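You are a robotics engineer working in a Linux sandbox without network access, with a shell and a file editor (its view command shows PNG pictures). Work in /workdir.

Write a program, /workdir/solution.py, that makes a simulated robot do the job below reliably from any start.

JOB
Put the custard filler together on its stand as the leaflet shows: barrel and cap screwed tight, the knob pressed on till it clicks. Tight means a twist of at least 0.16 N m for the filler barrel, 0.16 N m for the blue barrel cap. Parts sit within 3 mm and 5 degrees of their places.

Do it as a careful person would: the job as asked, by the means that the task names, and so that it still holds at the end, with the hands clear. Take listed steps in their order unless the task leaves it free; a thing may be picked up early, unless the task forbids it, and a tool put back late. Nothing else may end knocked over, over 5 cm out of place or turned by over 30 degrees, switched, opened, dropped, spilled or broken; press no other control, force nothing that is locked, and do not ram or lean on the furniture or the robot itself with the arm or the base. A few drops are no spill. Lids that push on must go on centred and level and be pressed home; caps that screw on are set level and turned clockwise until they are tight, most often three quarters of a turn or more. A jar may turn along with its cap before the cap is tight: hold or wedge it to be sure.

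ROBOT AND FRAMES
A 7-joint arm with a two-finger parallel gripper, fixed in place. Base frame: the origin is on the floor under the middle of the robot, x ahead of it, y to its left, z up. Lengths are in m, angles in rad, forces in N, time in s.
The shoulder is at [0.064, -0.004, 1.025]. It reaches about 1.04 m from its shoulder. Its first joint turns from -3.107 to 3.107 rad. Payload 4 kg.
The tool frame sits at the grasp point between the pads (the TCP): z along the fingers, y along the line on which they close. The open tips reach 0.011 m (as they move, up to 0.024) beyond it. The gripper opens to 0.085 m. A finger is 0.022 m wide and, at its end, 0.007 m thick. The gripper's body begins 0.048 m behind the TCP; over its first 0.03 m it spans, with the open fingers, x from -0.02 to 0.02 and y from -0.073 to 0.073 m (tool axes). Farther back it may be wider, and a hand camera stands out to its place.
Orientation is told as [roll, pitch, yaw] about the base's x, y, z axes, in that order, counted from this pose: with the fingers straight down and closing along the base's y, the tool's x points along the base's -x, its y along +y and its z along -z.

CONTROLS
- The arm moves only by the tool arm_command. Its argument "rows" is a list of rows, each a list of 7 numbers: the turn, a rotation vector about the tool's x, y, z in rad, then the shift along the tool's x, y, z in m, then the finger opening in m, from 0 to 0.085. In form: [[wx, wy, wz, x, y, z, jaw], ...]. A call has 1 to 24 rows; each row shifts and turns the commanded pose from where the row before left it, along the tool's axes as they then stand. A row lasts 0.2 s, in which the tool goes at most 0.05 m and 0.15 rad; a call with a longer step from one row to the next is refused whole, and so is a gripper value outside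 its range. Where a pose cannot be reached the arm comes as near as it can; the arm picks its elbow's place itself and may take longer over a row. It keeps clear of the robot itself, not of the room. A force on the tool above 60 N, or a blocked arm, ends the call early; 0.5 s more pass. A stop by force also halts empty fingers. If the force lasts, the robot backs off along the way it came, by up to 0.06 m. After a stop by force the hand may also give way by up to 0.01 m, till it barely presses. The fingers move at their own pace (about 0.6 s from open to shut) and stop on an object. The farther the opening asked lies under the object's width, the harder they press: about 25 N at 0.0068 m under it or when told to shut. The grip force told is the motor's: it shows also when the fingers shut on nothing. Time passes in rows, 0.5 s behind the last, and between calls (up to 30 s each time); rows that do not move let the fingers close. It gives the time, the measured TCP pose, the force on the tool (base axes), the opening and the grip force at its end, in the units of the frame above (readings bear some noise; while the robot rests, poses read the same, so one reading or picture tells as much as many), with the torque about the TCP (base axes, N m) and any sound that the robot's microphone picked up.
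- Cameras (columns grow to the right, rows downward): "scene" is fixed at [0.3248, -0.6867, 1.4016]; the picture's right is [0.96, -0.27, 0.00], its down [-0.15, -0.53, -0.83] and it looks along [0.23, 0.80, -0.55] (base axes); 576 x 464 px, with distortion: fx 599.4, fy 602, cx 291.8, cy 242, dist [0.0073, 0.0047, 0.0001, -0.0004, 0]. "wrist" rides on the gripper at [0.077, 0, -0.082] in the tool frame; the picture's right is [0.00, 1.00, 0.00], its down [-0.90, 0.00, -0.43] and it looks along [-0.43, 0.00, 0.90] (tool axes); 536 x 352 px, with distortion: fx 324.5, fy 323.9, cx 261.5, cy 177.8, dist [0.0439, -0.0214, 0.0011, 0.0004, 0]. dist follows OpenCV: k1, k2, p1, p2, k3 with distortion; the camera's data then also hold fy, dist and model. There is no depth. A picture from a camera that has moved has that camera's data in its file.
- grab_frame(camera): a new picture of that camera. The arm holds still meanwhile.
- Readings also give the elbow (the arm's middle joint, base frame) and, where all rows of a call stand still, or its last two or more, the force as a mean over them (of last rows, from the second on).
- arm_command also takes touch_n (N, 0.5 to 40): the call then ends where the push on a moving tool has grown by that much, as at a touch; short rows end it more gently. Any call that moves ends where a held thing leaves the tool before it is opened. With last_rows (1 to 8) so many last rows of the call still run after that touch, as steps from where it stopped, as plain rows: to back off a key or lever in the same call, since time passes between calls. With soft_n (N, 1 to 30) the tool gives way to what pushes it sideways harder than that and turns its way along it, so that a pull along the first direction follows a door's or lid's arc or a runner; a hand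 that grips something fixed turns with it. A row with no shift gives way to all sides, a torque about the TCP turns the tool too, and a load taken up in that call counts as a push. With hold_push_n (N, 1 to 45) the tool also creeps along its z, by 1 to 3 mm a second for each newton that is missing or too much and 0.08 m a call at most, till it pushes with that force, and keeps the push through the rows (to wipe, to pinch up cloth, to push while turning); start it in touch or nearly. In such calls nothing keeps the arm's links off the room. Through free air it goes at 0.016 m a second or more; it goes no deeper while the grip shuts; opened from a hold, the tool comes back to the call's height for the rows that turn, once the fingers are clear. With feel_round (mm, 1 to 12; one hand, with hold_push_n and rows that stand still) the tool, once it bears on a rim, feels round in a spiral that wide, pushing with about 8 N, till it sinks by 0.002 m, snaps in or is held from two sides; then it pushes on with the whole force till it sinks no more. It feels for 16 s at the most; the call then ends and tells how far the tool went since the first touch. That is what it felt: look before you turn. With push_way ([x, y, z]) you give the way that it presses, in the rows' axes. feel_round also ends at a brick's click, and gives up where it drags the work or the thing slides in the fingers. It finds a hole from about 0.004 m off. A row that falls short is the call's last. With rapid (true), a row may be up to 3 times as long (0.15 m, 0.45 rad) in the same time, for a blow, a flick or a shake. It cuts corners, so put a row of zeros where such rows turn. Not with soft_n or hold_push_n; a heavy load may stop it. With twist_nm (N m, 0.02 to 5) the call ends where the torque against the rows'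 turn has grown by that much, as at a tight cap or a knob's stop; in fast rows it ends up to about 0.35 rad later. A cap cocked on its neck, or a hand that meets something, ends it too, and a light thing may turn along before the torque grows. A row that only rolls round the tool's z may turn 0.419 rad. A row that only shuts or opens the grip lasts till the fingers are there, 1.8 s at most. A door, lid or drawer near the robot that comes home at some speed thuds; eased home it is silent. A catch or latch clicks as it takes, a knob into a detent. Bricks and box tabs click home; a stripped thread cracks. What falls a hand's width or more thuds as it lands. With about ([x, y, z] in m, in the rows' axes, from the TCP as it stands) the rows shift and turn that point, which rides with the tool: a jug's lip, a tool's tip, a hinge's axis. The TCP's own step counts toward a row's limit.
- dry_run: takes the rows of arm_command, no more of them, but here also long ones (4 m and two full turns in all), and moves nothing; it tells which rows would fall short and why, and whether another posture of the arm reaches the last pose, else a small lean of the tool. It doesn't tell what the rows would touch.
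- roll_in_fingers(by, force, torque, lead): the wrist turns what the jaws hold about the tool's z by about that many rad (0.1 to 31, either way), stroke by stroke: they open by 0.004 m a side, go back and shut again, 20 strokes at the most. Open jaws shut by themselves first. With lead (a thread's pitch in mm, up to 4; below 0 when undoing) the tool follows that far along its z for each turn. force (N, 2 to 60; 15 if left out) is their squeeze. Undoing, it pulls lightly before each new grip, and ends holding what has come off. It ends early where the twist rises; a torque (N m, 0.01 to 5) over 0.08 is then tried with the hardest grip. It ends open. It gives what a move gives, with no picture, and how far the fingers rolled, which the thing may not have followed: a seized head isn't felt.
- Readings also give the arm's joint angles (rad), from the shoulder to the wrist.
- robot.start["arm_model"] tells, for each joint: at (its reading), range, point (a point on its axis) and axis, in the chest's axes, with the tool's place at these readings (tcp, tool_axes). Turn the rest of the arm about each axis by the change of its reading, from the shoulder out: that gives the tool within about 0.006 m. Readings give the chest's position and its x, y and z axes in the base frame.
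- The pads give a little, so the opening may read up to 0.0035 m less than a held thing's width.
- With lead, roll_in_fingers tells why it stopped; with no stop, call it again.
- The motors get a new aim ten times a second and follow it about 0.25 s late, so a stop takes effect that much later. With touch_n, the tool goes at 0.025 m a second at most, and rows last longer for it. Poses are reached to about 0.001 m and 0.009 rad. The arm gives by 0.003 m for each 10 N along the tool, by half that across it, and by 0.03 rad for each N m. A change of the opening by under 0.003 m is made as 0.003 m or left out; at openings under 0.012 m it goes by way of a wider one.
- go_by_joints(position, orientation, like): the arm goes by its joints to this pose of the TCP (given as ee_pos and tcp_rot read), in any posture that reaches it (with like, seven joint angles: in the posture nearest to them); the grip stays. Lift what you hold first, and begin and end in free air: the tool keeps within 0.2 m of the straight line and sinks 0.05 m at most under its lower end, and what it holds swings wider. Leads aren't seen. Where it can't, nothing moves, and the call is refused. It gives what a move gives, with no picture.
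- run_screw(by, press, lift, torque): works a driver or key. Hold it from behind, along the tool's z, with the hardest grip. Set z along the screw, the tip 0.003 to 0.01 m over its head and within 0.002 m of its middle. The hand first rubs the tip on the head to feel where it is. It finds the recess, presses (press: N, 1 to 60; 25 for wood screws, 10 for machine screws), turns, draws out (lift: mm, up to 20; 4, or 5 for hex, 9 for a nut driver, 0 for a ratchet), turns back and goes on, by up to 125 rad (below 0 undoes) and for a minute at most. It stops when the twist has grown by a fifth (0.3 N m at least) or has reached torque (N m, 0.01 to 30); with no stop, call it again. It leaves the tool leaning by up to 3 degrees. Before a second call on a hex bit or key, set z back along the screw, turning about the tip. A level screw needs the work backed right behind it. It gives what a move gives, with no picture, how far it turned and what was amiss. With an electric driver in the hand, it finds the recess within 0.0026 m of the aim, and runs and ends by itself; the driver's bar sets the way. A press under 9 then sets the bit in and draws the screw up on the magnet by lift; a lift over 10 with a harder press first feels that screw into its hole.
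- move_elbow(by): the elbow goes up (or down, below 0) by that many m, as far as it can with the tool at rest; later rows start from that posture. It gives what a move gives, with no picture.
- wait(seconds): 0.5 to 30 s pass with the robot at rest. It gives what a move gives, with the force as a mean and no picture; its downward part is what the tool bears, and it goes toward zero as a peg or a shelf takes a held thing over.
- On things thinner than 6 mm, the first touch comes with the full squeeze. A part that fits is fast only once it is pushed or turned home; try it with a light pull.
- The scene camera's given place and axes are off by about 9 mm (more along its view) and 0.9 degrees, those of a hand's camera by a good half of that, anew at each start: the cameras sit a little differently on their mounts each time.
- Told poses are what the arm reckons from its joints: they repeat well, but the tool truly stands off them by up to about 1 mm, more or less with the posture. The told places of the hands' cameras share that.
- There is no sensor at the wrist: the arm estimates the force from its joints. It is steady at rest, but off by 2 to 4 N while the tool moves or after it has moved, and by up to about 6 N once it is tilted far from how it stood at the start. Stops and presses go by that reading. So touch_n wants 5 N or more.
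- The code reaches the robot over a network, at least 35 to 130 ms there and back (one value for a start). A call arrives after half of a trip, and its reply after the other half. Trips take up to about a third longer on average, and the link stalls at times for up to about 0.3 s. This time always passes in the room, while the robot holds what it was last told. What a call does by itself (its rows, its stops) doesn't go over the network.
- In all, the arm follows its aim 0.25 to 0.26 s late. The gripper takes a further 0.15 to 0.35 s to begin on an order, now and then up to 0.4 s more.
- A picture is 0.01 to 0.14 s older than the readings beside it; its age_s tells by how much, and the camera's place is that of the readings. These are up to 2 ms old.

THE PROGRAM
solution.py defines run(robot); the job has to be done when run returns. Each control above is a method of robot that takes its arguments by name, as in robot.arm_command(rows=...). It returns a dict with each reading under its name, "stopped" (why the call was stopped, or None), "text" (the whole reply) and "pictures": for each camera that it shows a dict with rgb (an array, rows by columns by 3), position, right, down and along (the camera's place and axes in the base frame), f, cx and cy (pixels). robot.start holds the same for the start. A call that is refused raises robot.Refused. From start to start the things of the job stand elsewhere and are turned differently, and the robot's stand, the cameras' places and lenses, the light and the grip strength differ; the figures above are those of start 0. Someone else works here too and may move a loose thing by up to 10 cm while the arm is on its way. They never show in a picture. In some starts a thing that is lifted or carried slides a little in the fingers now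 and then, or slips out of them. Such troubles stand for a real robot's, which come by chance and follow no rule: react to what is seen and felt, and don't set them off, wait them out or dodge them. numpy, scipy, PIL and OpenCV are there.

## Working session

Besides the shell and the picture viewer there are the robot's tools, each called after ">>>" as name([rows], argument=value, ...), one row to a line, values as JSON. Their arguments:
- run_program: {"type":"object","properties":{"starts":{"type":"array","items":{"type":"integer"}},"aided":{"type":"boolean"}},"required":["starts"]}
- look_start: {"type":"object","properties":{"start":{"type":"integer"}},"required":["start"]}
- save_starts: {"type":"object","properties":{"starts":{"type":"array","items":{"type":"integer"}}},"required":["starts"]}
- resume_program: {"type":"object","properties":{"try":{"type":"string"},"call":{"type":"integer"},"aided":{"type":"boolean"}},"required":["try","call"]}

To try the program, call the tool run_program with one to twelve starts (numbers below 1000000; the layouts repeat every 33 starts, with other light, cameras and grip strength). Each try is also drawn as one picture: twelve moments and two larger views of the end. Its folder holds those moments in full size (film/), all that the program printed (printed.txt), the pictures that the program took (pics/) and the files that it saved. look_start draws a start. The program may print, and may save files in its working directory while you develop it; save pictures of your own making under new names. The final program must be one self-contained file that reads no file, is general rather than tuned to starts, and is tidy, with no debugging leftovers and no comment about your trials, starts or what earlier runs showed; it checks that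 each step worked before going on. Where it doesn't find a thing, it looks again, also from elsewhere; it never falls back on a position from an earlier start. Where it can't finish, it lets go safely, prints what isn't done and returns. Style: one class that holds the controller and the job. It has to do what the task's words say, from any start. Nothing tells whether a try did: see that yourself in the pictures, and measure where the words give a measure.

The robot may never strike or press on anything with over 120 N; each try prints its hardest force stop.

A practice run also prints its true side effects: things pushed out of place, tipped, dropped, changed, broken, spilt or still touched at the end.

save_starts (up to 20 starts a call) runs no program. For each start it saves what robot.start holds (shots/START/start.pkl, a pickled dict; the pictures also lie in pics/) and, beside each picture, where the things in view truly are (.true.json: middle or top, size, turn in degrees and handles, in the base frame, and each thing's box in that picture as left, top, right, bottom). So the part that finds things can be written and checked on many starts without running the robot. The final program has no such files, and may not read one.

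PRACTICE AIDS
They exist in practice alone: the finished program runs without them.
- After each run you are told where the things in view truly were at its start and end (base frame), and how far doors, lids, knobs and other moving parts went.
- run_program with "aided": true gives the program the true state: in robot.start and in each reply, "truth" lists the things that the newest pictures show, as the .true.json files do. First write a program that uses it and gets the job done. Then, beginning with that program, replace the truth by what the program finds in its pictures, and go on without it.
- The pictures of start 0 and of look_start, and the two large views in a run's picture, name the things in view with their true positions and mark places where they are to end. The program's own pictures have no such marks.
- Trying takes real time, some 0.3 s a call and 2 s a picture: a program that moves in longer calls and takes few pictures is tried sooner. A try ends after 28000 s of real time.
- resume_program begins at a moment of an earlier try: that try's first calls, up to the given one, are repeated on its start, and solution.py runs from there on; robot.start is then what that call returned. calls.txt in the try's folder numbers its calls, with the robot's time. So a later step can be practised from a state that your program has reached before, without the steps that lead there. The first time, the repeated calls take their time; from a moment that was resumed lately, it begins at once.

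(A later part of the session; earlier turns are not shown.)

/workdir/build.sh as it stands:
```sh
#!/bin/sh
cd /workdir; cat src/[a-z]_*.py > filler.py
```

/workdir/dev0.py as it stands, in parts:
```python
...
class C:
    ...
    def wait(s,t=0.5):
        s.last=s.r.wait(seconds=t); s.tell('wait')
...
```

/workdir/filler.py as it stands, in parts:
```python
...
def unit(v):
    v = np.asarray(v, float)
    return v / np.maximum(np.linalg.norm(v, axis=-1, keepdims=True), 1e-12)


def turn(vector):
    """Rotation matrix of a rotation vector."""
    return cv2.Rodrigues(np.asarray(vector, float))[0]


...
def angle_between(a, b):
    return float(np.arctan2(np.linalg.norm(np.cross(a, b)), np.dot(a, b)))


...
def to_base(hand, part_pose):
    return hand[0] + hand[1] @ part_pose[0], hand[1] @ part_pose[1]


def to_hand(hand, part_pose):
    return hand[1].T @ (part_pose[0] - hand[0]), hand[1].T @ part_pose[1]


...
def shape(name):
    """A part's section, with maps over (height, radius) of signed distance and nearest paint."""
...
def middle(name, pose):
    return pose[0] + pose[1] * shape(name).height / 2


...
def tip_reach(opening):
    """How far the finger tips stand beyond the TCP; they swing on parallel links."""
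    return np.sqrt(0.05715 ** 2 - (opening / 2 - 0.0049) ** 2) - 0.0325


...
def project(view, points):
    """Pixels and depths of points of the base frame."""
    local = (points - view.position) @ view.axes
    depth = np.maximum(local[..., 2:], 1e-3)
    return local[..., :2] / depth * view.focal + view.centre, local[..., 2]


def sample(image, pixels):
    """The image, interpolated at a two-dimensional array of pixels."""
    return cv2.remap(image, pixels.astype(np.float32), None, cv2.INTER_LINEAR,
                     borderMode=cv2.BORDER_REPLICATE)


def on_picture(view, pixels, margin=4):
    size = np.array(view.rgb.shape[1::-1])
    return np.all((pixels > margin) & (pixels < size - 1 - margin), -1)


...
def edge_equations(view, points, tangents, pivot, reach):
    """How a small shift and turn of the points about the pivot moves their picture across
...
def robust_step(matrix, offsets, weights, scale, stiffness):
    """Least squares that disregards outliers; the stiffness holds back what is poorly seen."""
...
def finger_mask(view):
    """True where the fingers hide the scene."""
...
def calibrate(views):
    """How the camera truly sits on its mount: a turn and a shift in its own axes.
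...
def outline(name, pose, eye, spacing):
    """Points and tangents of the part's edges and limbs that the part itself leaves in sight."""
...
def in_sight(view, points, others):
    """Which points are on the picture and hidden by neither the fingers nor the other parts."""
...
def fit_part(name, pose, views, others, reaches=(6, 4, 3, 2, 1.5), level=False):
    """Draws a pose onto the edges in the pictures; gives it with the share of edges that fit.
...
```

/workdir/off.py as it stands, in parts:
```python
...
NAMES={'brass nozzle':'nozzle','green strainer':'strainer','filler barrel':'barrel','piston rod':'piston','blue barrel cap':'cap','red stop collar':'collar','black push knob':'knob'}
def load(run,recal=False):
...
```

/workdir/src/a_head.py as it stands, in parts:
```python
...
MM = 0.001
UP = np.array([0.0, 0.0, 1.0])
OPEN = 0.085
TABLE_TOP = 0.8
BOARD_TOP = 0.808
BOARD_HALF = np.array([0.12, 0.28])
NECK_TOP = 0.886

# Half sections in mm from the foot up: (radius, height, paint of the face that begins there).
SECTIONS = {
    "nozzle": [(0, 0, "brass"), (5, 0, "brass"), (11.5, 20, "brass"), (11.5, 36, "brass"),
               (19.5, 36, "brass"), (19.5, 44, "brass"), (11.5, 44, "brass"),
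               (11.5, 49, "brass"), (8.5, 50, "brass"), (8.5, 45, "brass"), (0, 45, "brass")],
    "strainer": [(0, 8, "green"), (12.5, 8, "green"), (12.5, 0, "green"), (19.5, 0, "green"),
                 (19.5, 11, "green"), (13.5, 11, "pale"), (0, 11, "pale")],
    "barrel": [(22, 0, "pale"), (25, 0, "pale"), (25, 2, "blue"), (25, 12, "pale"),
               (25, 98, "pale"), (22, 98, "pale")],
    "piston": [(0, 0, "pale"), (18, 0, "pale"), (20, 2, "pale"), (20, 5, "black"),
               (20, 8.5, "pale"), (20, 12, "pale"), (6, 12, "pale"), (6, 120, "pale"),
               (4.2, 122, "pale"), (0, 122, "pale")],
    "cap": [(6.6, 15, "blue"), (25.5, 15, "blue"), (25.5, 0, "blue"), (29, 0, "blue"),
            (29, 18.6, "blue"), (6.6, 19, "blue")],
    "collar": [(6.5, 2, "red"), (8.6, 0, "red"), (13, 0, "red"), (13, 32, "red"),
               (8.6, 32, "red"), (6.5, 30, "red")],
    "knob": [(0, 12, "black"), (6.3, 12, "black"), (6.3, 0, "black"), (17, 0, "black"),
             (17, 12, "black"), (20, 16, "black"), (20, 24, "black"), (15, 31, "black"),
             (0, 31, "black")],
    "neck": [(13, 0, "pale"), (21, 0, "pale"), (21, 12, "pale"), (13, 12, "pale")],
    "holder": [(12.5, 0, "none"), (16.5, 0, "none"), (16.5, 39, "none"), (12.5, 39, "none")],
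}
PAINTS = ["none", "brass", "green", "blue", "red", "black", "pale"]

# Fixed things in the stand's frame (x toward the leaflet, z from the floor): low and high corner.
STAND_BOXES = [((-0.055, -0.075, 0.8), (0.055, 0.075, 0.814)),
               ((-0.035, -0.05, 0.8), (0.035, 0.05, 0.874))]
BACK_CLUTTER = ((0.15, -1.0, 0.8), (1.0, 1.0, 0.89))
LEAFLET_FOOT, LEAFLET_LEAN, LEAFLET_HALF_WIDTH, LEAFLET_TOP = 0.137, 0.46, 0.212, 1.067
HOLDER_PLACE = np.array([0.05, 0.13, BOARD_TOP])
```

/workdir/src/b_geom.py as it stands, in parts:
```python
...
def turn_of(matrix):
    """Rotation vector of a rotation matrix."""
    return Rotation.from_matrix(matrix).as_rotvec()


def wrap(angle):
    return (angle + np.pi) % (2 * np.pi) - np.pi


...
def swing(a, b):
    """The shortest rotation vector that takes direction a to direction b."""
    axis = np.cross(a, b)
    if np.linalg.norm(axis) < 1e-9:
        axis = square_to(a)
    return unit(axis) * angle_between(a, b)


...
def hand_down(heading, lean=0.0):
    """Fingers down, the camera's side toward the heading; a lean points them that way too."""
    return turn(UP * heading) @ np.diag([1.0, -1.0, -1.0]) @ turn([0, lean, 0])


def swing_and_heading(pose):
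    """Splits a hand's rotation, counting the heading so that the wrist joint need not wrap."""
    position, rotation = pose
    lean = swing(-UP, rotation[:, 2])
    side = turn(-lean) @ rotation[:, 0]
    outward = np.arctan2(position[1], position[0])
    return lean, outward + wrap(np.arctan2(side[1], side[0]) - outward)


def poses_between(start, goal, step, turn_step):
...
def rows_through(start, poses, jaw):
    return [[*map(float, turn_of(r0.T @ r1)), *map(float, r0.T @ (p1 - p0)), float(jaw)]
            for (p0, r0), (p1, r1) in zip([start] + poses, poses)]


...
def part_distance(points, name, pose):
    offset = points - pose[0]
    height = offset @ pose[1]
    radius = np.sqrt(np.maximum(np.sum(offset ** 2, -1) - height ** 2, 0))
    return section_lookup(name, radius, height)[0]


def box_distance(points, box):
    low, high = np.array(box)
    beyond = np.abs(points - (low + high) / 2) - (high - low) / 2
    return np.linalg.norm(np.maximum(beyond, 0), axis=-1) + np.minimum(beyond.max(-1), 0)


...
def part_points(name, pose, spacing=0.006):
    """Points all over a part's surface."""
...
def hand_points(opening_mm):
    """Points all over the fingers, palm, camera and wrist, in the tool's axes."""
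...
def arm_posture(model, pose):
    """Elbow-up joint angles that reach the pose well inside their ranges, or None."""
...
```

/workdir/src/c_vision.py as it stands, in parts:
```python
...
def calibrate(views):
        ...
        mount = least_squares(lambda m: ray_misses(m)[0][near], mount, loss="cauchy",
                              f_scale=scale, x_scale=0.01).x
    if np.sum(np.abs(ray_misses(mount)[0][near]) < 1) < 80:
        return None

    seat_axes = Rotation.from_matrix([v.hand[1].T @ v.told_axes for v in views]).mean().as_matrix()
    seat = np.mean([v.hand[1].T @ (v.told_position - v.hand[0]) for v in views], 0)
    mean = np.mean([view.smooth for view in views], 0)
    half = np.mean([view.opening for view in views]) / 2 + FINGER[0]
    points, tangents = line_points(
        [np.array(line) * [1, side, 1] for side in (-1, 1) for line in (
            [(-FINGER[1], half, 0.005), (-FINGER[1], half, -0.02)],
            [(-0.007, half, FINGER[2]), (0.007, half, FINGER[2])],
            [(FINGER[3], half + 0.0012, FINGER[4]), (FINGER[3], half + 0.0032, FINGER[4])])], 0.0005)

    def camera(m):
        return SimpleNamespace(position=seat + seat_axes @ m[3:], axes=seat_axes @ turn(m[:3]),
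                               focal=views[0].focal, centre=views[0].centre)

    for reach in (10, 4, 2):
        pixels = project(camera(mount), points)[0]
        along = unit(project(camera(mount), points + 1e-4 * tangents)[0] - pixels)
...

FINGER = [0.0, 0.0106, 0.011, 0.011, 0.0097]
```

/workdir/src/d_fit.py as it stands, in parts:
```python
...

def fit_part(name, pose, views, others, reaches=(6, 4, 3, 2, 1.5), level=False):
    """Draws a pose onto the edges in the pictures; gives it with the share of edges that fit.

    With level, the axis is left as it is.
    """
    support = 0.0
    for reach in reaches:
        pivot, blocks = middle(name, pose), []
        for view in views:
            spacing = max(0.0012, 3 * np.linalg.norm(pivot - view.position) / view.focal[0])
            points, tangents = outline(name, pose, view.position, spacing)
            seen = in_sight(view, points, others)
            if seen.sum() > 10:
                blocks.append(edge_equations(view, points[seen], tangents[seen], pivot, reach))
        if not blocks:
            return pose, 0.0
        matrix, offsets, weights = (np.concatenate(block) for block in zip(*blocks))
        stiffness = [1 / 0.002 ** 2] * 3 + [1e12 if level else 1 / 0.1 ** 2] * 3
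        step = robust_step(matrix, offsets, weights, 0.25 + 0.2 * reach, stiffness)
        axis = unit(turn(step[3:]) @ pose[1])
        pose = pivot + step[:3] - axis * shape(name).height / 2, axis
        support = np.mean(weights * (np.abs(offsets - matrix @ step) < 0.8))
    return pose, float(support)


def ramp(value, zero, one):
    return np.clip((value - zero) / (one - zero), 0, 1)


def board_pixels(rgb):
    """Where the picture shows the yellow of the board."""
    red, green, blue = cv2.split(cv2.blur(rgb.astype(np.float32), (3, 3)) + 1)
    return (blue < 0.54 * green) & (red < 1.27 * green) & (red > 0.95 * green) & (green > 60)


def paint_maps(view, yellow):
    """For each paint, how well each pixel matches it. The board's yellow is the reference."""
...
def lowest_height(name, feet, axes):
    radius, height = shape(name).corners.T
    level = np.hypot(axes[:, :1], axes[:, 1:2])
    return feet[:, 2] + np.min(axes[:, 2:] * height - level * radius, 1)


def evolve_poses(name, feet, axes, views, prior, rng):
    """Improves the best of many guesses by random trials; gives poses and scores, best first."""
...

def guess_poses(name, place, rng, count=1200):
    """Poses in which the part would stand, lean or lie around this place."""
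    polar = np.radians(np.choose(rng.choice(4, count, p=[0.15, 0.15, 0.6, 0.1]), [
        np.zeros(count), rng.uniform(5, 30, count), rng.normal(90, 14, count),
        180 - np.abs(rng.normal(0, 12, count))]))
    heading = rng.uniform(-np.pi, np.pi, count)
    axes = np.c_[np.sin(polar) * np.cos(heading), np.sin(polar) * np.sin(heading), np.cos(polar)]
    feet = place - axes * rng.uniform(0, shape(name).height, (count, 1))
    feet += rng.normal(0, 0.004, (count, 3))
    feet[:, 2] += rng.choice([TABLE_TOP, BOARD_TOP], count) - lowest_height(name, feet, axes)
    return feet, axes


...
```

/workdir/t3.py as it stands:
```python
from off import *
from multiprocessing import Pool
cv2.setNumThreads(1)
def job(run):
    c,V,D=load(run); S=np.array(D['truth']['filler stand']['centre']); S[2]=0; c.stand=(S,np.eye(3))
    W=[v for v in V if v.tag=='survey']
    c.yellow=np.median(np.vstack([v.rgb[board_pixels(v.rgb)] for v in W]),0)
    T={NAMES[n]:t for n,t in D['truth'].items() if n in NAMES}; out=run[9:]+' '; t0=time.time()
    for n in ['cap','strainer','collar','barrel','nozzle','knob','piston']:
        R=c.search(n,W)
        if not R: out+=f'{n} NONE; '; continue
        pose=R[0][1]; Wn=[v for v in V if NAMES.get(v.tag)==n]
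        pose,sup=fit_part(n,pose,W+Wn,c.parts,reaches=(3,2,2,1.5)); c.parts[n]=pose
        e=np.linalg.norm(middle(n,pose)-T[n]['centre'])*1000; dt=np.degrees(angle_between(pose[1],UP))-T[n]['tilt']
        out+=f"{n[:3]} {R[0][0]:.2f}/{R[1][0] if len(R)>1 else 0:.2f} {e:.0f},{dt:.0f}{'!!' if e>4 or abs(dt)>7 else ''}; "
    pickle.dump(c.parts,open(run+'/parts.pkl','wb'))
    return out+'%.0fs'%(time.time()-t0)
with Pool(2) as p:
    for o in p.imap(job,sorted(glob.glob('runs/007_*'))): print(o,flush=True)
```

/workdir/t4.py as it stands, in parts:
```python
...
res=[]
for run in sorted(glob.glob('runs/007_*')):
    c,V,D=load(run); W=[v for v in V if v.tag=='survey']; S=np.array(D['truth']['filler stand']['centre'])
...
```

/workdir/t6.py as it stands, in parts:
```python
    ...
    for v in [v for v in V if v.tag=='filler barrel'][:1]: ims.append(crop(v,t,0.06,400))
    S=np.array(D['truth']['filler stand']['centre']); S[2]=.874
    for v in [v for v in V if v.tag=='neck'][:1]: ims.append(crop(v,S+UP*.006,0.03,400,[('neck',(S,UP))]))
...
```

View /workdir/v/a.png

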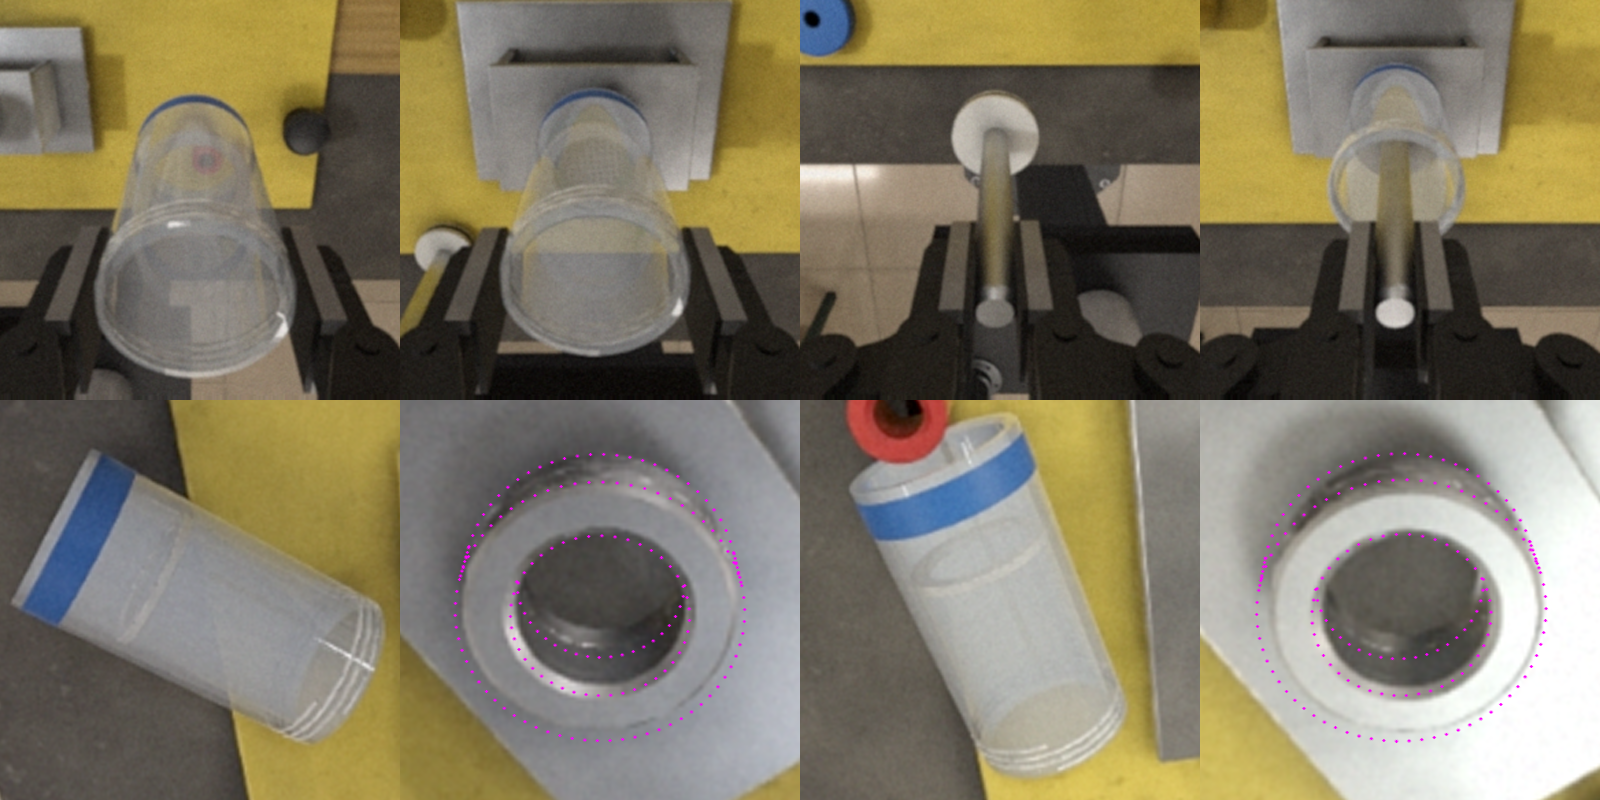

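```bash
cd /workdir; python3 - <<'E'
s=open('src/a_head.py').read()
s=s.replace('''"neck": [(13, 0, "pale"), (21, 0, "pale"), (21, 12, "pale"), (13, 12, "pale")],''','''"neck": [(12.3, 0, "pale"), (20.3, 0, "pale"), (20.3, 10.5, "pale"), (19, 12, "pale"),
             (13.7, 12, "pale"), (12.3, 10.5, "pale")],''')
open('src/a_head.py','w').write(s)
E
./build.sh; cat > t7.py <<'E'
from off import *
cv2.setNumThreads(1)
INV={v:k for k,v in NAMES.items()}
acc={}
for run in sorted(glob.glob('runs/007_*')):
    c,V,D=load(run,True); P=pickle.load(open(run+'/parts.pkl','rb')); T=D['truth']
    S=np.array(T['filler stand']['centre']); S[2]=.874; P['neck']=(S,UP)
    o=run[9:]+' '
    for n,pose in P.items():
        W=[v for v in V if v.tag==INV.get(n,'neck')]
        if n!='neck':
            t=T.get(INV[n])
            if t is None or np.linalg.norm(middle(n,pose)-t['centre'])>0.004 or abs(np.degrees(angle_between(pose[1],UP))-t['tilt'])>8: continue
            lev=t['tilt']==0
            if lev: pose=(np.array(t['centre'])-UP*shape(n).height/2,UP)
        others={k:p for k,p in P.items() if k not in(n,'neck')}
        pose,sup=fit_part(n,pose,W+[v for v in V if v.tag=='survey'],others,(3,2,1.5,1.5),level=n=='neck' or lev)
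        e=(middle(n,pose)-T[INV[n]]['centre'] if n!='neck' else pose[0]-S)*1000
        acc.setdefault((n,'err'),[]).append(np.r_[e,sup])
        for v in W:
            pts,tan=outline(n,pose,v.position,0.0015); ok=in_sight(v,pts,others); pts,tan=pts[ok],tan[ok]
            if len(pts)<10: continue
            A,off,w=edge_equations(v,pts,tan,pose[0],2.5)
            z=(pts-pose[0])@pose[1]; rad=pts-pose[0]-z[:,None]*pose[1]; r=np.linalg.norm(rad,axis=1)
            M=np.c_[np.sum(A[:,:3]*unit(rad),1),A[:,:3]@pose[1]]
            circ=np.abs(tan@pose[1])<0.01
            for i,(r0,z0) in enumerate(shape(n).corners):
                k=circ&(np.hypot(r-r0,z-z0)<1e-5)
                if k.any(): acc.setdefault((n,i),[]).append(np.c_[M[k],off[k],w[k]])
            for i,((r0,z0),(r1,z1)) in enumerate(zip(shape(n).corners,np.roll(shape(n).corners,-1,0))):
                k=~circ&(z>z0)&(z<z1)
                if k.any(): acc.setdefault((n,i+.5),[]).append(np.c_[M[k],off[k],w[k]])
for n in SECTIONS:
    if (n,'err') not in acc: continue
    E=np.array(acc[n,'err']); print(n,len(E),'mean',E.mean(0).round(2),'sd',E.std(0).round(2))
    for k in sorted(k[1] for k in acc if k[0]==n and k[1]!='err'):
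        X=np.vstack(acc[n,k]); d=robust_step(X[:,:2],X[:,2],X[:,3],0.6,[1e7,1e7 if k==int(k) else 1e13])
        print('   ',k,SECTIONS[n][int(k)][:2],(d*1000).round(1),len(X),'w %.2f'%X[:,3].mean(),'in %.2f'%np.mean(np.abs(X[:,2]-X[:,:2]@d)<0.8))
E
OMP_NUM_THREADS=1 python3 t7.py
```

```text
nozzle 8 mean [ 0.28 -0.15  0.2   0.67] sd [0.43 0.48 0.57 0.07]
    1 (5, 0) [-0.1  0.1] 71 w 0.91 in 0.56
    1.5 (5, 0) [-0.1  0. ] 112 w 0.90 in 0.67
    2 (11.5, 20) [-0.  0.] 73 w 0.67 in 0.34
    2.5 (11.5, 20) [-0.1  0. ] 24 w 0.94 in 0.96
    3 (11.5, 36) [-0.  0.] 27 w 0.96 in 0.96
    4 (19.5, 36) [-0.2  0. ] 582 w 0.92 in 0.80
    4.5 (19.5, 36) [-0.1 -0. ] 168 w 0.95 in 0.85
    5 (19.5, 44) [ 0.  -0.1] 1135 w 0.94 in 0.90
    6 (11.5, 44) [-0.   0.2] 351 w 0.95 in 0.79
    6.5 (11.5, 44) [ 0. -0.] 106 w 0.93 in 0.95
    7 (11.5, 49) [ 0.2 -0. ] 703 w 0.89 in 0.74
    7.5 (11.5, 49) [-0. -0.] 6 w 0.94 in 0.83
    8 (8.5, 50) [-0.3 -0.6] 507 w 0.92 in 0.65
    9 (8.5, 45) [ 0.1 -0. ] 243 w 0.96 in 0.36
strainer 11 mean [-0.08 -0.1  -0.15  0.82] sd [0.45 0.44 0.67 0.03]
    3 (19.5, 0) [-0.3 -0. ] 833 w 0.92 in 0.83
    3.5 (19.5, 0) [-0.2 -0. ] 336 w 0.94 in 0.84
    4 (19.5, 11) [-0.1 -0.2] 1764 w 0.95 in 0.93
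    5 (13.5, 11) [-0.2  0.5] 1260 w 0.97 in 0.78
barrel 12 mean [-0.1  -0.12 -0.79  0.61] sd [0.51 0.85 0.5  0.04]
    0 (22, 0) [ 0.2 -0.2] 636 w 0.81 in 0.63
    1 (25, 0) [-0.1 -0.1] 1266 w 0.89 in 0.67
    1.5 (25, 0) [-0.1  0. ] 72 w 0.91 in 0.74
    2 (25, 2) [-0.2  0.2] 950 w 0.96 in 0.66
    2.5 (25, 2) [ 0.1 -0. ] 252 w 0.92 in 0.84
    3 (25, 12) [0.  0.7] 950 w 0.93 in 0.68
    3.5 (25, 12) [ 0.1 -0. ] 2086 w 0.90 in 0.82
    4 (25, 98) [ 0.  -0.3] 1283 w 0.83 in 0.65
    5 (22, 98) [0.1 0.1] 616 w 0.77 in 0.58
piston 9 mean [ 0.04 -0.19  0.17  0.77] sd [0.59 0.64 0.68 0.06]
    2 (20, 2) [-0.2 -0.1] 574 w 0.95 in 0.66
    2.5 (20, 2) [0.1 0. ] 84 w 0.99 in 0.96
    3 (20, 5) [-0.6  0.7] 574 w 0.98 in 0.75
    3.5 (20, 5) [0.2 0. ] 84 w 0.98 in 0.93
    4 (20, 8.5) [-0.   0.4] 574 w 0.99 in 0.95
    4.5 (20, 8.5) [ 0.2 -0. ] 84 w 0.98 in 0.93
    5 (20, 12) [ 0.4 -0.6] 1078 w 0.98 in 0.95
    6 (6, 12) [-0.  -0.1] 210 w 0.91 in 0.93
    6.5 (6, 12) [-0.1 -0. ] 2016 w 0.90 in 0.87
    7 (6, 120) [ 0.  -0.4] 392 w 0.93 in 0.83
    8 (4.2, 122) [ 0.3 -0. ] 280 w 0.93 in 0.80
cap 11 mean [ 0.06 -0.08 -0.48  0.69] sd [0.51 0.38 0.36 0.07]
    0 (6.6, 15) [0.1 0.2] 350 w 0.98 in 0.58
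    3 (29, 0) [-0.5  0.1] 1112 w 0.92 in 0.87
    3.5 (29, 0) [-0.1  0. ] 572 w 0.96 in 0.86
    4 (29, 18.6) [-0.  -0.2] 2676 w 0.95 in 0.85
    5 (6.6, 19) [-0.4  0.5] 660 w 0.99 in 0.83
collar 9 mean [ 0.07 -0.07 -0.24  0.72] sd [0.46 0.33 0.38 0.08]
    0 (6.5, 2) [-0. -0.] 33 w 0.99 in 0.91
    1 (8.6, 0) [-0.1 -0.1] 40 w 0.83 in 0.90
    2 (13, 0) [-0.2  0.1] 495 w 0.96 in 0.98
    2.5 (13, 0) [-0.2 -0. ] 715 w 0.93 in 0.91
    3 (13, 32) [-0.1 -0.2] 937 w 0.94 in 0.90
    4 (8.6, 32) [-0.1  0.3] 628 w 0.82 in 0.61
    5 (6.5, 30) [-0.1  0.1] 459 w 0.99 in 0.98
knob 4 mean [-0.42 -0.08  0.05  0.57] sd [0.33 0.46 0.46 0.05]
    3 (17, 0) [-0.3  0.1] 226 w 0.95 in 0.86
    5 (20, 16) [-0.2 -0.1] 328 w 0.84 in 0.54
    5.5 (20, 16) [-0.3 -0. ] 96 w 0.97 in 0.91
    6 (20, 24) [-0.1  0. ] 677 w 0.87 in 0.84
    6.5 (20, 24) [-0. -0.] 24 w 0.86 in 1.00
    7 (15, 31) [ 0.7 -0.5] 528 w 0.73 in 0.57
neck 12 mean [ 0.01 -0.25  0.07  0.58] sd [0.36 0.46 0.44 0.05]
    0 (12.3, 0) [-0.  -0.2] 1338 w 0.71 in 0.66
    1 (20.3, 0) [-0.2 -0.4] 1906 w 0.86 in 0.63
    1.5 (20.3, 0) [-0.1 -0. ] 672 w 0.87 in 0.78
    2 (20.3, 10.5) [-0.2  0.2] 4224 w 0.84 in 0.61
    3 (19, 12) [-0.1 -0.2] 3936 w 0.86 in 0.75
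    4 (13.7, 12) [0.2 0.2] 2880 w 0.90 in 0.87
    5 (12.3, 10.5) [ 0.2 -0.4] 2592 w 0.95 in 0.73
```

```bash
cd /workdir; python3 - <<'E'
s=open('src/a_head.py').read()
a=s.index('# Half sections')
s=s[:a]+'''# Half sections in mm from the foot up: (radius, height, paint of the face that begins there).
SECTIONS = {
    "nozzle": [(0, 0, "brass"), (5, 0, "brass"), (11.5, 20, "brass"), (11.5, 36, "brass"),
               (19.5, 36, "brass"), (19.5, 44, "brass"), (11.5, 44, "brass"),
               (11.5, 49.3, "brass"), (8.2, 49.5, "brass"), (8.2, 45, "brass"), (0, 45, "brass")],
    "strainer": [(0, 8, "green"), (12.5, 8, "green"), (12.5, 0, "green"), (19.3, 0, "green"),
                 (19.3, 10.7, "green"), (13.3, 11.2, "pale"), (0, 11.2, "pale")],
    "barrel": [(22, 0, "pale"), (25, 0, "pale"), (25, 2.4, "blue"), (25, 12.7, "pale"),
               (25, 98, "pale"), (22, 98, "pale")],
    "piston": [(0, 0, "pale"), (18, 0, "pale"), (20, 2, "pale"), (20, 5, "black"),
               (20, 8.8, "pale"), (20.2, 11.7, "pale"), (6, 12, "pale"), (6, 120, "pale"),
               (4.4, 122, "pale"), (0, 122, "pale")],
    "cap": [(6.4, 15, "blue"), (25.5, 15, "blue"), (25.5, 0, "blue"), (28.7, 0, "blue"),
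            (28.9, 18.4, "blue"), (6.4, 19.2, "blue")],
    "collar": [(6.4, 2, "red"), (8.5, 0, "red"), (12.9, 0, "red"), (12.9, 32, "red"),
               (8.5, 32, "red"), (6.4, 30, "red")],
    "knob": [(0, 12, "black"), (6.3, 12, "black"), (6.3, 0, "black"), (16.8, 0, "black"),
             (16.8, 12, "black"), (19.9, 16, "black"), (19.9, 24, "black"), (15.4, 30.8, "black"),
             (0, 30.8, "black")],
    "neck": [(12.3, 0, "pale"), (20.2, 0, "pale"), (20.2, 10.7, "pale"), (19, 12, "pale"),
             (13.8, 12, "pale"), (12.4, 10.3, "pale")],
    "holder": [(12.5, 0, "none"), (16.5, 0, "none"), (16.5, 39, "none"), (12.5, 39, "none")],
}
PAINTS = ["none", "brass", "green", "blue", "red", "black", "pale"]

# The parts in the leaflet's order. In mm: the foot's height over the neck's top where the part
# first rests and where it is home, how far it may be left to drop, and the band by which it
# is gripped with that band's width. In rad: how far the hand may lean on it as it goes on,
# and its axis' angle from upright when it lies.
PARTS = {name: SimpleNamespace(rests=rests * MM, home=home * MM, drop=drop * MM, width=width * MM,
                               band=np.array(band) * MM, lean=lean, lying=lying)
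         for name, rests, home, drop, band, width, lean, lying in [
             ("nozzle", -36, -36, 12, (36, 44), 39, 1.2, 1.19),
             ("strainer", 8, 8, 2.5, (0, 11), 39, 0.45, 1.57),
             ("barrel", -3, -12, 4, (14, 97), 50, 0.45, 1.57),
             ("piston", 22, 22, 8, (14, 120), 12, 0.65, 1.69),
             ("cap", 83, 74, 3, (0, 18), 58, 0.45, 1.57),
             ("collar", 93, 93, 12, (0, 32), 26, 0.65, 1.57),
             ("knob", 136, 132, 2, (16, 24), 40, 0.45, 1.45)]}
SCREWED = ("barrel", "cap")
THREAD_PITCH_MM = 3.0
TIGHT_NM = 0.16

# Boxes, by low and high corner, in the frame of the stand (x away from the robot, z from the
# floor) and of the board, on which the leaflet and the nozzle's holder stand.
STAND_BOXES = [((-0.055, -0.075, 0.8), (0.055, 0.075, 0.814)),
               ((-0.035, -0.05, 0.8), (0.035, 0.05, 0.874))]
BOARD_BOX = ((-0.12, -0.28, 0.7), (0.12, 0.28, BOARD_TOP))
BACK_CLUTTER = ((0.15, -1.0, 0.8), (1.0, 1.0, 0.89))
LEAFLET_FOOT, LEAFLET_LEAN, LEAFLET_HALF_WIDTH, LEAFLET_TOP = 0.137, 0.46, 0.212, 1.067
HOLDER_PLACE = np.array([0.05, 0.13, BOARD_TOP])


'''
s=s.replace("BOARD_HALF = np.array([0.12, 0.28])\n","")
open('src/a_head.py','w').write(s)

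s=open('src/c_vision.py').read()
s=s[:s.index('\nFINGER = [')]+'\n'
s=s.replace(" / 2 + FINGER[0]"," / 2").replace("-FINGER[1]","-0.0106").replace("FINGER[2]","0.011").replace("FINGER[3]","0.011").replace("FINGER[4]","0.0097")
open('src/c_vision.py','w').write(s)

s=open('src/d_fit.py').read()
a=s.index('def fit_part'); b=s.index('def ramp')
s=s[:a]+'''def fit_part(name, pose, views, others, reaches=(4, 3, 2, 1.5), freedom=6):
    """Draws a pose onto the edges in the pictures; gives it with the share of edges that fit.

    A freedom of 2 lets the part shift level only, 3 any way, and 6 lets it tilt as well.
    """
    support = 0.0
    stiffness = np.where(np.arange(6) < freedom, np.repeat([0.002, 0.1], 3) ** -2, 1e14)
    for reach in reaches:
        pivot, blocks = middle(name, pose), []
        for view in views:
            spacing = max(0.0012, 3 * np.linalg.norm(pivot - view.position) / view.focal[0])
            points, tangents = outline(name, pose, view.position, spacing)
            seen = in_sight(view, points, others)
            if seen.sum() > 10:
                blocks.append(edge_equations(view, points[seen], tangents[seen], pivot, reach))
        if not blocks:
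            return pose, 0.0
        matrix, offsets, weights = (np.concatenate(block) for block in zip(*blocks))
        step = robust_step(matrix, offsets, weights, 0.25 + 0.2 * reach, stiffness)
        axis = unit(turn(step[3:]) @ pose[1])
        pose = pivot + step[:3] - axis * shape(name).height / 2, axis
        support = np.mean(weights * (np.abs(offsets - matrix @ step) < 0.8))
    return pose, float(support)


'''+s[b:]
open('src/d_fit.py','w').write(s)
E
./build.sh; cat > t8.py <<'E'
from off import *
c,V,D=load('runs/009_start11',True)
S=np.array([0.5302,0.0302,0]); prev=('neck',(S+UP*.874,UP)); stack={}
for n,k in NAMES.items() if 0 else [(a,NAMES[a]) for a in ['brass nozzle','green strainer','filler barrel','piston rod','blue barrel cap','red stop collar','black push knob']]:
    tipz={'nozzle':.037,'strainer':.002,'barrel':.075,'piston':.095,'cap':.004,'collar':.018,'knob':.015}[k]
    grip=(np.array([0,0,tipz+tip_reach(PARTS[k].width)]),-UP)
    for v in V:
        if v.tag in(n+' held',n+' over') and v.opening<PARTS[k].width+.003:
            o=f'{k:8s} {v.tag[-4:]} '
            for fr in (6,3):
                p,s=fit_part(k,to_base(v.hand,grip),[v],{},(6,4,3,2,1.5,1.5),fr); g=to_hand(v.hand,p)
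                o+=f' | foot {((g[0]-grip[0])*1000).round(1)} tilt {np.degrees(g[1][:2]).round(1)} s {s:.2f}'
            print(o)
    W=[v for v in V if v.tag==n+' done']; p0=(S+UP*(NECK_TOP+PARTS[k].home),UP)
    p,s=fit_part(k,p0,W,stack); print('    done',((middle(k,p)-middle(k,p0))*1000).round(1),np.degrees(p[1][:2]).round(1),'%.2f'%s); stack[k]=p0
E
OMP_NUM_THREADS=1 python3 t8.py; rm runs/007_*/mount.npy; OMP_NUM_THREADS=1 python3 t3.py
```

```text
nozzle   held  | foot [-0.2 -1.   0.5] tilt [0.7 1.3] s 0.60 | foot [ 0.4 -0.   0.4] tilt [0. 0.] s 0.52
nozzle   over  | foot [-0.9 -0.2  0.9] tilt [1.1 0.5] s 0.69 | foot [-0.3  0.1  1. ] tilt [0. 0.] s 0.59
    done [ 0.5 -0.3 -0.9] [-0.4  0. ] 0.52
strainer held  | foot [-0.5  0.   1.8] tilt [-0.6 -0.1] s 0.70 | foot [-0.7  0.   2. ] tilt [-0. -0.] s 0.70
strainer over  | foot [-0.6  0.2  1.5] tilt [ 0.3 -1. ] s 0.70 | foot [-0.3  0.1  1.2] tilt [ 0. -0.] s 0.74
    done [-0.1  0.4 -0.3] [-0.7  1. ] 0.78
barrel   held  | foot [-0.5  0.1  1.4] tilt [ 0. -0.] s 0.57 | foot [-0.5  0.1  1.4] tilt [0. 0.] s 0.55
barrel   held  | foot [ 0.2 -0.2  0.9] tilt [0.2 0.1] s 0.52 | foot [ 0.3 -0.1  1. ] tilt [0. 0.] s 0.52
barrel   over  | foot [-1.   0.5 -0.2] tilt [ 0.9 -0.1] s 0.39 | foot [-0.5  0.5  0.2] tilt [ 0. -0.] s 0.40
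    done [ 0.1 -0.3 -0.6] [0.1 0.4] 0.53
piston   held  | foot [ 1.5  0.8 -1.8] tilt [ 0.3 -0.2] s 0.70 | foot [ 1.4  0.7 -1.1] tilt [ 0. -0.] s 0.67
piston   over  | foot [ 0.5  0.2 -1.2] tilt [-0.  -0.2] s 0.68 | foot [ 0.3  0.  -0.9] tilt [ 0. -0.] s 0.65
    done [0.  0.5 0.3] [ 0.1 -0.3] 0.65
cap      held  | foot [-0.3  0.3 -2.6] tilt [ 0.3 -0.5] s 0.55 | foot [-0.1  0.2 -2.7] tilt [ 0. -0.] s 0.53
cap      over  | foot [-0.6 -0.1 -2.1] tilt [0.8 0.1] s 0.53 | foot [ 0.4 -0.1 -3. ] tilt [0. 0.] s 0.53
    done [ 0.1 -0.1 -1.9] [-2.  -0.3] 0.66
collar   held  | foot [-1.6 -0.2  1.2] tilt [0.2 0.5] s 0.86 | foot [-1.6  0.   1.2] tilt [0. 0.] s 0.83
collar   over  | foot [-1.6  0.2 -0.3] tilt [ 0.3 -0.3] s 0.71 | foot [-1.6  0.1 -0.2] tilt [ 0. -0.] s 0.73
    done [0.1 0.  0. ] [ 0.1 -0.2] 0.74
knob     held  | foot [-1.2  0.   1.6] tilt [2.4 0.3] s 0.51 | foot [-0.9  0.   1.7] tilt [ 0. -0.] s 0.48
knob     over  | foot [-0.4  0.4  2.4] tilt [ 0.9 -0.2] s 0.43 | foot [0.  0.3 2.3] tilt [0. 0.] s 0.45
    done [-0.6  0.  -0.8] [-2.3 -1.1] 0.53
start0 cap 0.81/0.64 1,0; str 0.98/0.73 1,-0; col 0.80/0.64 1,0; bar 0.84/0.81 1,0; noz 0.63/0.61 1,1; kno 0.64/0.48 2,26!!; pis 0.85/0.56 0,0; 16s
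start12 cap 0.66/0.58 1,3; str 0.88/0.63 1,-1; col 0.83/0.65 2,10!!; bar 0.76/0.74 2,1; noz 0.74/0.45 1,2; kno 0.49/0.44 8,138!!; pis 0.82/0.45 1,0; 16s
start14 cap 0.80/0.66 1,2; str 0.89/0.72 1,1; col 0.81/0.58 1,10!!; bar 0.75/0.74 1,2; noz 1.03/0.79 2,2; kno 0.59/0.40 1,1; pis 0.71/0.52 1,0; 13s
start17 cap 0.86/0.54 1,1; str 0.94/0.78 0,1; col 0.83/0.60 2,9!!; bar 0.73/0.65 1,1; noz 0.92/0.78 3,8!!; kno 0.55/0.51 562,23!!; pis 0.84/0.42 1,0; 10s
start19 cap 0.76/0.58 1,1; str 0.93/0.78 0,2; col 0.80/0.47 1,1; bar 0.78/0.67 1,2; noz 0.80/0.41 4,16!!; kno 0.59/0.38 1,24!!; pis 0.65/0.54 78,-93!!; 10s
start21 cap 0.77/0.64 1,1; str 0.91/0.74 1,1; col 0.84/0.75 0,1; bar 0.69/0.68 0,0; noz 0.65/0.62 17,93!!; kno 0.62/0.45 0,1; pis 0.76/0.50 0,0; 10s
start25 cap 0.85/0.62 1,-0; str 0.84/0.72 1,-1; col 0.91/0.56 1,1; bar 0.79/0.79 1,1; noz 0.60/0.59 1,-1; kno 0.60/0.42 3,20!!; pis 0.64/0.35 74,-87!!; 10s
start29 cap 0.82/0.61 1,3; str 0.92/0.79 1,1; col 0.85/0.58 1,1; bar 0.61/0.45 2,1; noz 0.95/0.93 1,1; kno 0.54/0.52 2,-14!!; pis 0.77/0.43 1,0; 9s
start3 cap 0.76/0.60 1,2; str 0.93/0.78 1,1; col 0.79/0.66 1,2; bar 0.80/0.73 1,1; noz 0.66/0.57 1,0; kno 0.61/0.49 1,2; pis 0.84/0.41 1,0; 10s
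start32 cap 0.79/0.67 0,1; str 0.97/0.74 1,1; col 0.88/0.49 1,0; bar 0.75/0.66 1,1; noz 0.92/0.86 0,1; kno 0.51/0.49 416,30!!; pis 0.61/0.46 91,-90!!; 11s
start5 cap 0.78/0.66 0,3; str 0.92/0.88 1,1; col 0.85/0.59 3,12!!; bar 0.75/0.39 1,1; noz 0.88/0.76 1,0; kno 0.53/0.53 2,-2; pis 0.77/0.46 1,0; 12s
start8 cap 0.77/0.59 1,-0; str 0.89/0.76 1,1; col 0.76/0.57 2,7; bar 0.65/0.61 1,0; noz 0.54/0.52 1,-2; kno 0.51/0.41 1,42!!; pis 0.86/0.40 1,0; 12s
```

```bash
cd /workdir; python3 - <<'E'
s=open('src/d_fit.py').read()
a=s.index('def guess_poses')
s=s[:a]+'''def guess_poses(name, place, floors, rng, count=1500):
    """Poses in which the part would stand, lean or lie around this place, on these heights."""
    polar = np.abs(np.choose(rng.choice(5, count, p=[0.1, 0.2, 0.35, 0.25, 0.1]), [
        np.zeros(count), rng.uniform(0.1, 0.55, count), rng.normal(PARTS[name].lying, 0.04, count),
        rng.normal(1.57, 0.25, count), rng.normal(np.pi, 0.2, count)]))
    heading = rng.uniform(-np.pi, np.pi, count)
    axes = np.c_[np.sin(polar) * np.cos(heading), np.sin(polar) * np.sin(heading), np.cos(polar)]
    s = shape(name)
    bulk = np.max((s.distance < 0) * np.arange(s.distance.shape[1]), 1) ** 2
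    heights = rng.choice(len(bulk), (count, 1), p=bulk / bulk.sum()) * s.cell - s.rim
    feet = place - axes * heights + rng.normal(0, 0.004, (count, 3))
    feet[:, 2] += rng.choice(floors, count) - lowest_height(name, feet, axes)
    return feet, axes


def paint_peaks(name, views, grid, allowed, heights, count):
    """The places of a level grid, 4 mm apart, where the pictures agree on the part's paint."""
    paint = np.bincount(shape(name).paints).argmax()
    best = np.full(grid.shape[:2], -1.0)
    for height in heights:
        total, seen = 0.0, 0.0
        for view in views:
            pixels = project(view, grid + UP * height)[0]
            sees = on_picture(view, pixels) & (sample(view.hidden, pixels) == 0)
            total += sees * sample(np.ascontiguousarray(view.paints[..., paint]), pixels)
            seen += sees
        vote = total / (seen + 0.3)
        best = np.maximum(best, cv2.GaussianBlur(vote, (0, 0), shape(name).radius / 0.01)
                          - 0.8 * cv2.GaussianBlur(vote, (0, 0), 11))
    best[~allowed] = -1
    places = []
    while len(places) < count and best.max() > 0.06:
        places.append(grid.reshape(-1, 3)[best.argmax()])
        best[np.linalg.norm(grid - places[-1], axis=-1) < 0.035] = -1
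    return places


def find_rectangle(views, around, reach, half, yellow):
    """The frame of a rectangle on the table that is yellow, or not, unlike what surrounds it,
    and how well it fits (up to 1)."""
    cell = 0.004
    ticks = np.arange(-reach, reach, cell)
    flat = np.stack(np.meshgrid(ticks, ticks, [BOARD_TOP]), -1)[:, :, 0]
    grid = around[0] + flat @ around[1].T
    votes, seen = 0.0, 0.0
    for view in views:
        pixels, depth = project(view, grid)
        sees = on_picture(view, pixels) & (depth > 0) & (sample(view.fingers, pixels) == 0)
        votes += sees * sample(board_pixels(view.rgb).astype(np.float32), pixels)
        seen += sees
    evidence = np.where(votes > 0.25 * seen, 1, -1) * (seen > 0) * (1 if yellow else -1)
    inner = 2 * np.round(np.array(half) / cell - 0.5).astype(int) + 1
    outer, best = inner + 10, (-np.inf,)
    for yaw in np.radians(np.arange(-90, 90, 1.0)):
        warp = cv2.getRotationMatrix2D((reach / cell, reach / cell), np.degrees(yaw), 1)
        turned = cv2.warpAffine(evidence.astype(np.float32), warp, evidence.shape)
        inside, both = (cv2.boxFilter(turned, -1, tuple(size.tolist()), normalize=False,
                                      borderType=cv2.BORDER_CONSTANT) for size in (inner, outer))
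        fit = (inside / inner.prod() - (both - inside) / (outer.prod() - inner.prod())) / 2
        if fit.max() > best[0]:
            rotation = around[1] @ turn(UP * yaw)
            origin = around[0] + rotation @ (flat.reshape(-1, 3)[fit.argmax()] * [1, 1, 0])
            best = fit.max(), (origin, rotation)
    return best[1], best[0]


# ---------------------------------------------------------------- grips

@lru_cache(maxsize=None)
def grips(name):
    """Ways to hold a part: its pose in the hand, the hand's lean on it, and a cost."""
    part, found = PARTS[name], []
    low, high = part.band
    tip = tip_reach(part.width)
    stations = np.linspace(low + 0.012, high - 0.012, 4) if high > 0.05 else [(low + high) / 2]
    leans = np.radians([8, 16, 24, 35, 45, 55, 65, 78, 90, 105, 120, 135])
    for lean, station, depth in itertools.product(
            np.r_[0, leans, -leans], stations, np.array([0, 1.5, 3.5, 6, 9, 13, 18]) * MM):
        axis = np.array([np.sin(lean), 0, -np.cos(lean)])
        foot = np.array([0, 0, tip - depth]) - station * axis
        line = foot + np.arange(low, high, 0.0005)[:, None] * axis
        on_pad = np.min([0.011 - np.abs(line[:, 0]), tip - line[:, 2], line[:, 2] - tip + 0.03], 0)
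        contact = np.sum(ramp(on_pad, 0, 0.003)) * 0.0005
        if contact > 0.003 and on_pad.max() > 0.004:
            cost = 0.007 / contact + 0.3 * (lean < 0) + 0.03 * abs(line[:, 2].min() - tip) / 0.03
            found.append(SimpleNamespace(pose=(foot, axis), lean=abs(lean), cost=cost))
    return found


def hands_on(grip, pose):
    """The poses of the hand, all round the part's axis, that hold it so: places and rotations."""
    axis = pose[1]
    level = unit(np.cross(UP, axis)) if abs(axis[2]) < 0.9995 else unit(np.cross(axis, [1, 0, 0]))
    angles = np.linspace(0, 2 * np.pi, 36, False)[:, None]
    sides = np.cos(angles) * level + np.sin(angles) * np.cross(axis, level)
    there = np.stack([np.tile(axis, (36, 1)), sides, np.cross(axis, sides)], -1)
    side = unit([0, 1, 0] - grip[1][1] * grip[1])
    rotations = there @ np.array([grip[1], side, np.cross(grip[1], side)])
    return pose[0] - rotations @ grip[0], rotations


def awkwardness(positions, rotations):
    """A cost for each pose of the hand; infinite where it is surely out of the question."""
    tilt = np.arccos(np.clip(-rotations[:, 2, 2], -1, 1))
    wrists = positions - 0.311 * rotations[:, :, 2]
    stretch = np.linalg.norm(wrists - [0.064, 0, 1.025], axis=1)
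    inward = -np.sum(unit(positions[:, :2]) * rotations[:, :2, 0], 1)
    cost = (1.2 * tilt ** 2 + 2 * rotations[:, 2, 1] ** 2 + 0.5 * ramp(inward, 0.3, 1)
            + 0.6 * ramp(stretch, 0.68, 0.73))
    return np.where((tilt < 1.25) & (stretch < 0.73), cost, np.inf)


def way_up(rotation):
    """The steepest direction in which open fingers slide off what is between them."""
    return unit(UP - rotation[2, 1] * rotation[:, 1])


def shifted(pose, shift):
    return pose[0] + shift, pose[1]


def from_frame(frame, points):
    return frame[0] + np.asarray(points) @ frame[1].T


def in_frame(frame, points):
    return (points - frame[0]) @ frame[1]


'''
open('src/d_fit.py','w').write(s)
E
cat > src/e_ctl.py <<'E'
class Filler:
    """The arm's controller and the job. A step that goes wrong raises RuntimeError."""

    def __init__(self, robot):
        self.robot = robot
        self.reading = robot.start
        arm = robot.start["arm_model"]
        self.arm = SimpleNamespace(
            origin=np.array(robot.start["chest position"]), at=np.array(arm["at"]),
            points=np.array(arm["point"]), axes=unit(arm["axis"]), range=np.array(arm["range"]),
            tcp=np.array(arm["tcp"]), tool=np.array(arm["tool_axes"]).T)
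        self.aim = self.hand        # the commanded pose
        self.jaw = OPEN             # the commanded opening
        self.mount = np.zeros(6)    # how the camera sits off its told place
        self.yellow = None          # the board's colour in this light
        self.board = None           # frames: origin on the floor, and rotation
        self.stand = None
        self.parts = {}             # poses of the parts that are not in the hand
        self.fitted = []            # the parts that are home
        self.held = None            # the part in the hand, and its pose there
        self.grip = None
        self.rng = np.random.default_rng(0)

    # ------------------------------------------------------------ moving

    @property
    def hand(self):
        """The measured pose of the hand."""
        rotation = Rotation.from_euler("xyz", self.reading["tcp_rot"]).as_matrix()
        return np.array(self.reading["ee_pos"]), rotation @ np.diag([-1.0, 1.0, -1.0])

    def note(self, reading):
        """Takes in a reply, and notices when the held part is gone."""
        self.reading = reading
        if reading["stopped"]:
            self.aim = self.hand
        if self.held and not self.gripping(self.held):
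            name, self.held = self.held, None
            self.parts[name] = to_base(self.hand, self.grip)
            raise RuntimeError(f"the {name} slipped out of the fingers")

    def gripping(self, name):
        return abs(self.reading["opening"] - PARTS[name].width + 0.0005) < 0.0045 and (
            self.reading["grip_force"] > 8)

    def move(self, goal, step=0.04, **guard):
        """Goes straight to the pose; tells whether it got there."""
        poses = poses_between(self.aim, goal, step, 0.13)
        for first in range(0, len(poses), 24):
            leg = poses[first:first + 24]
            rows = rows_through(self.aim, leg, self.jaw)
            self.aim = leg[-1]
            self.note(self.robot.arm_command(rows=rows, **guard))
            shift, twist = self.hand[0] - leg[-1][0], turn_of(self.hand[1] @ leg[-1][1].T)
            if self.reading["stopped"] or np.linalg.norm(shift) > 0.006 or np.linalg.norm(twist) > 0.04:
                self.aim = self.hand
                return False
            if not guard:
                self.aim = self.aim[0] + 0.4 * shift, turn(0.4 * twist) @ self.aim[1]
        return True

    def feel_to(self, goal, step=0.004, force=8):
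        """Goes to the pose unless something is in the way; tells how far it fell short."""
        for _ in range(4):
            before = self.hand[0]
            if self.move(goal, step, touch_n=force):
                break
            if np.linalg.norm(self.hand[0] - before) < 0.0015:
                break
        return np.linalg.norm(goal[0] - self.hand[0])

    def swing_to(self, goal):
        """Goes by the joints, into the elbow-up posture; tells whether it got there."""
        posture = arm_posture(self.arm, goal)
        if posture is None:
            return False
        angles = Rotation.from_matrix(goal[1] @ np.diag([-1.0, 1.0, -1.0])).as_euler("xyz")
        try:
            reading = self.robot.go_by_joints(position=goal[0].tolist(), like=posture.tolist(),
                                              orientation=angles.tolist())
        except self.robot.Refused:
            return False
        self.aim = goal
        self.note(reading)
        arrived = not reading["stopped"] and np.linalg.norm(self.hand[0] - goal[0]) < 0.005
        self.aim = goal if arrived else self.hand
        return arrived

    def set_jaw(self, opening):
        self.jaw = float(np.clip(opening, 0, OPEN))
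        self.note(self.robot.arm_command(rows=[[0.0] * 6 + [self.jaw]]))

    def rest(self, seconds=0.5):
        self.note(self.robot.wait(seconds=seconds))

    # ------------------------------------------------------------ keeping clear

    @property
    def neck(self):
        return self.stand[0] + UP * (NECK_TOP - shape("neck").height), UP

    def place_of(self, name, home=True):
        """A part's pose on the stand: where it is home, or where it first rests."""
        return self.stand[0] + UP * (NECK_TOP + (PARTS[name].home if home else PARTS[name].rests)), UP

    def solids(self, but=None):
        """The poses of all round things on the table."""
        poses = {"holder": (from_frame(self.board, HOLDER_PLACE), UP), "neck": self.neck, **self.parts}
        return {name: pose for name, pose in poses.items() if name != but}

    def floor_gap(self, points):
        """How high the lowest of the points is over the table and the board."""
        points = points[points[:, 2] < points[:, 2].min() + 0.01]
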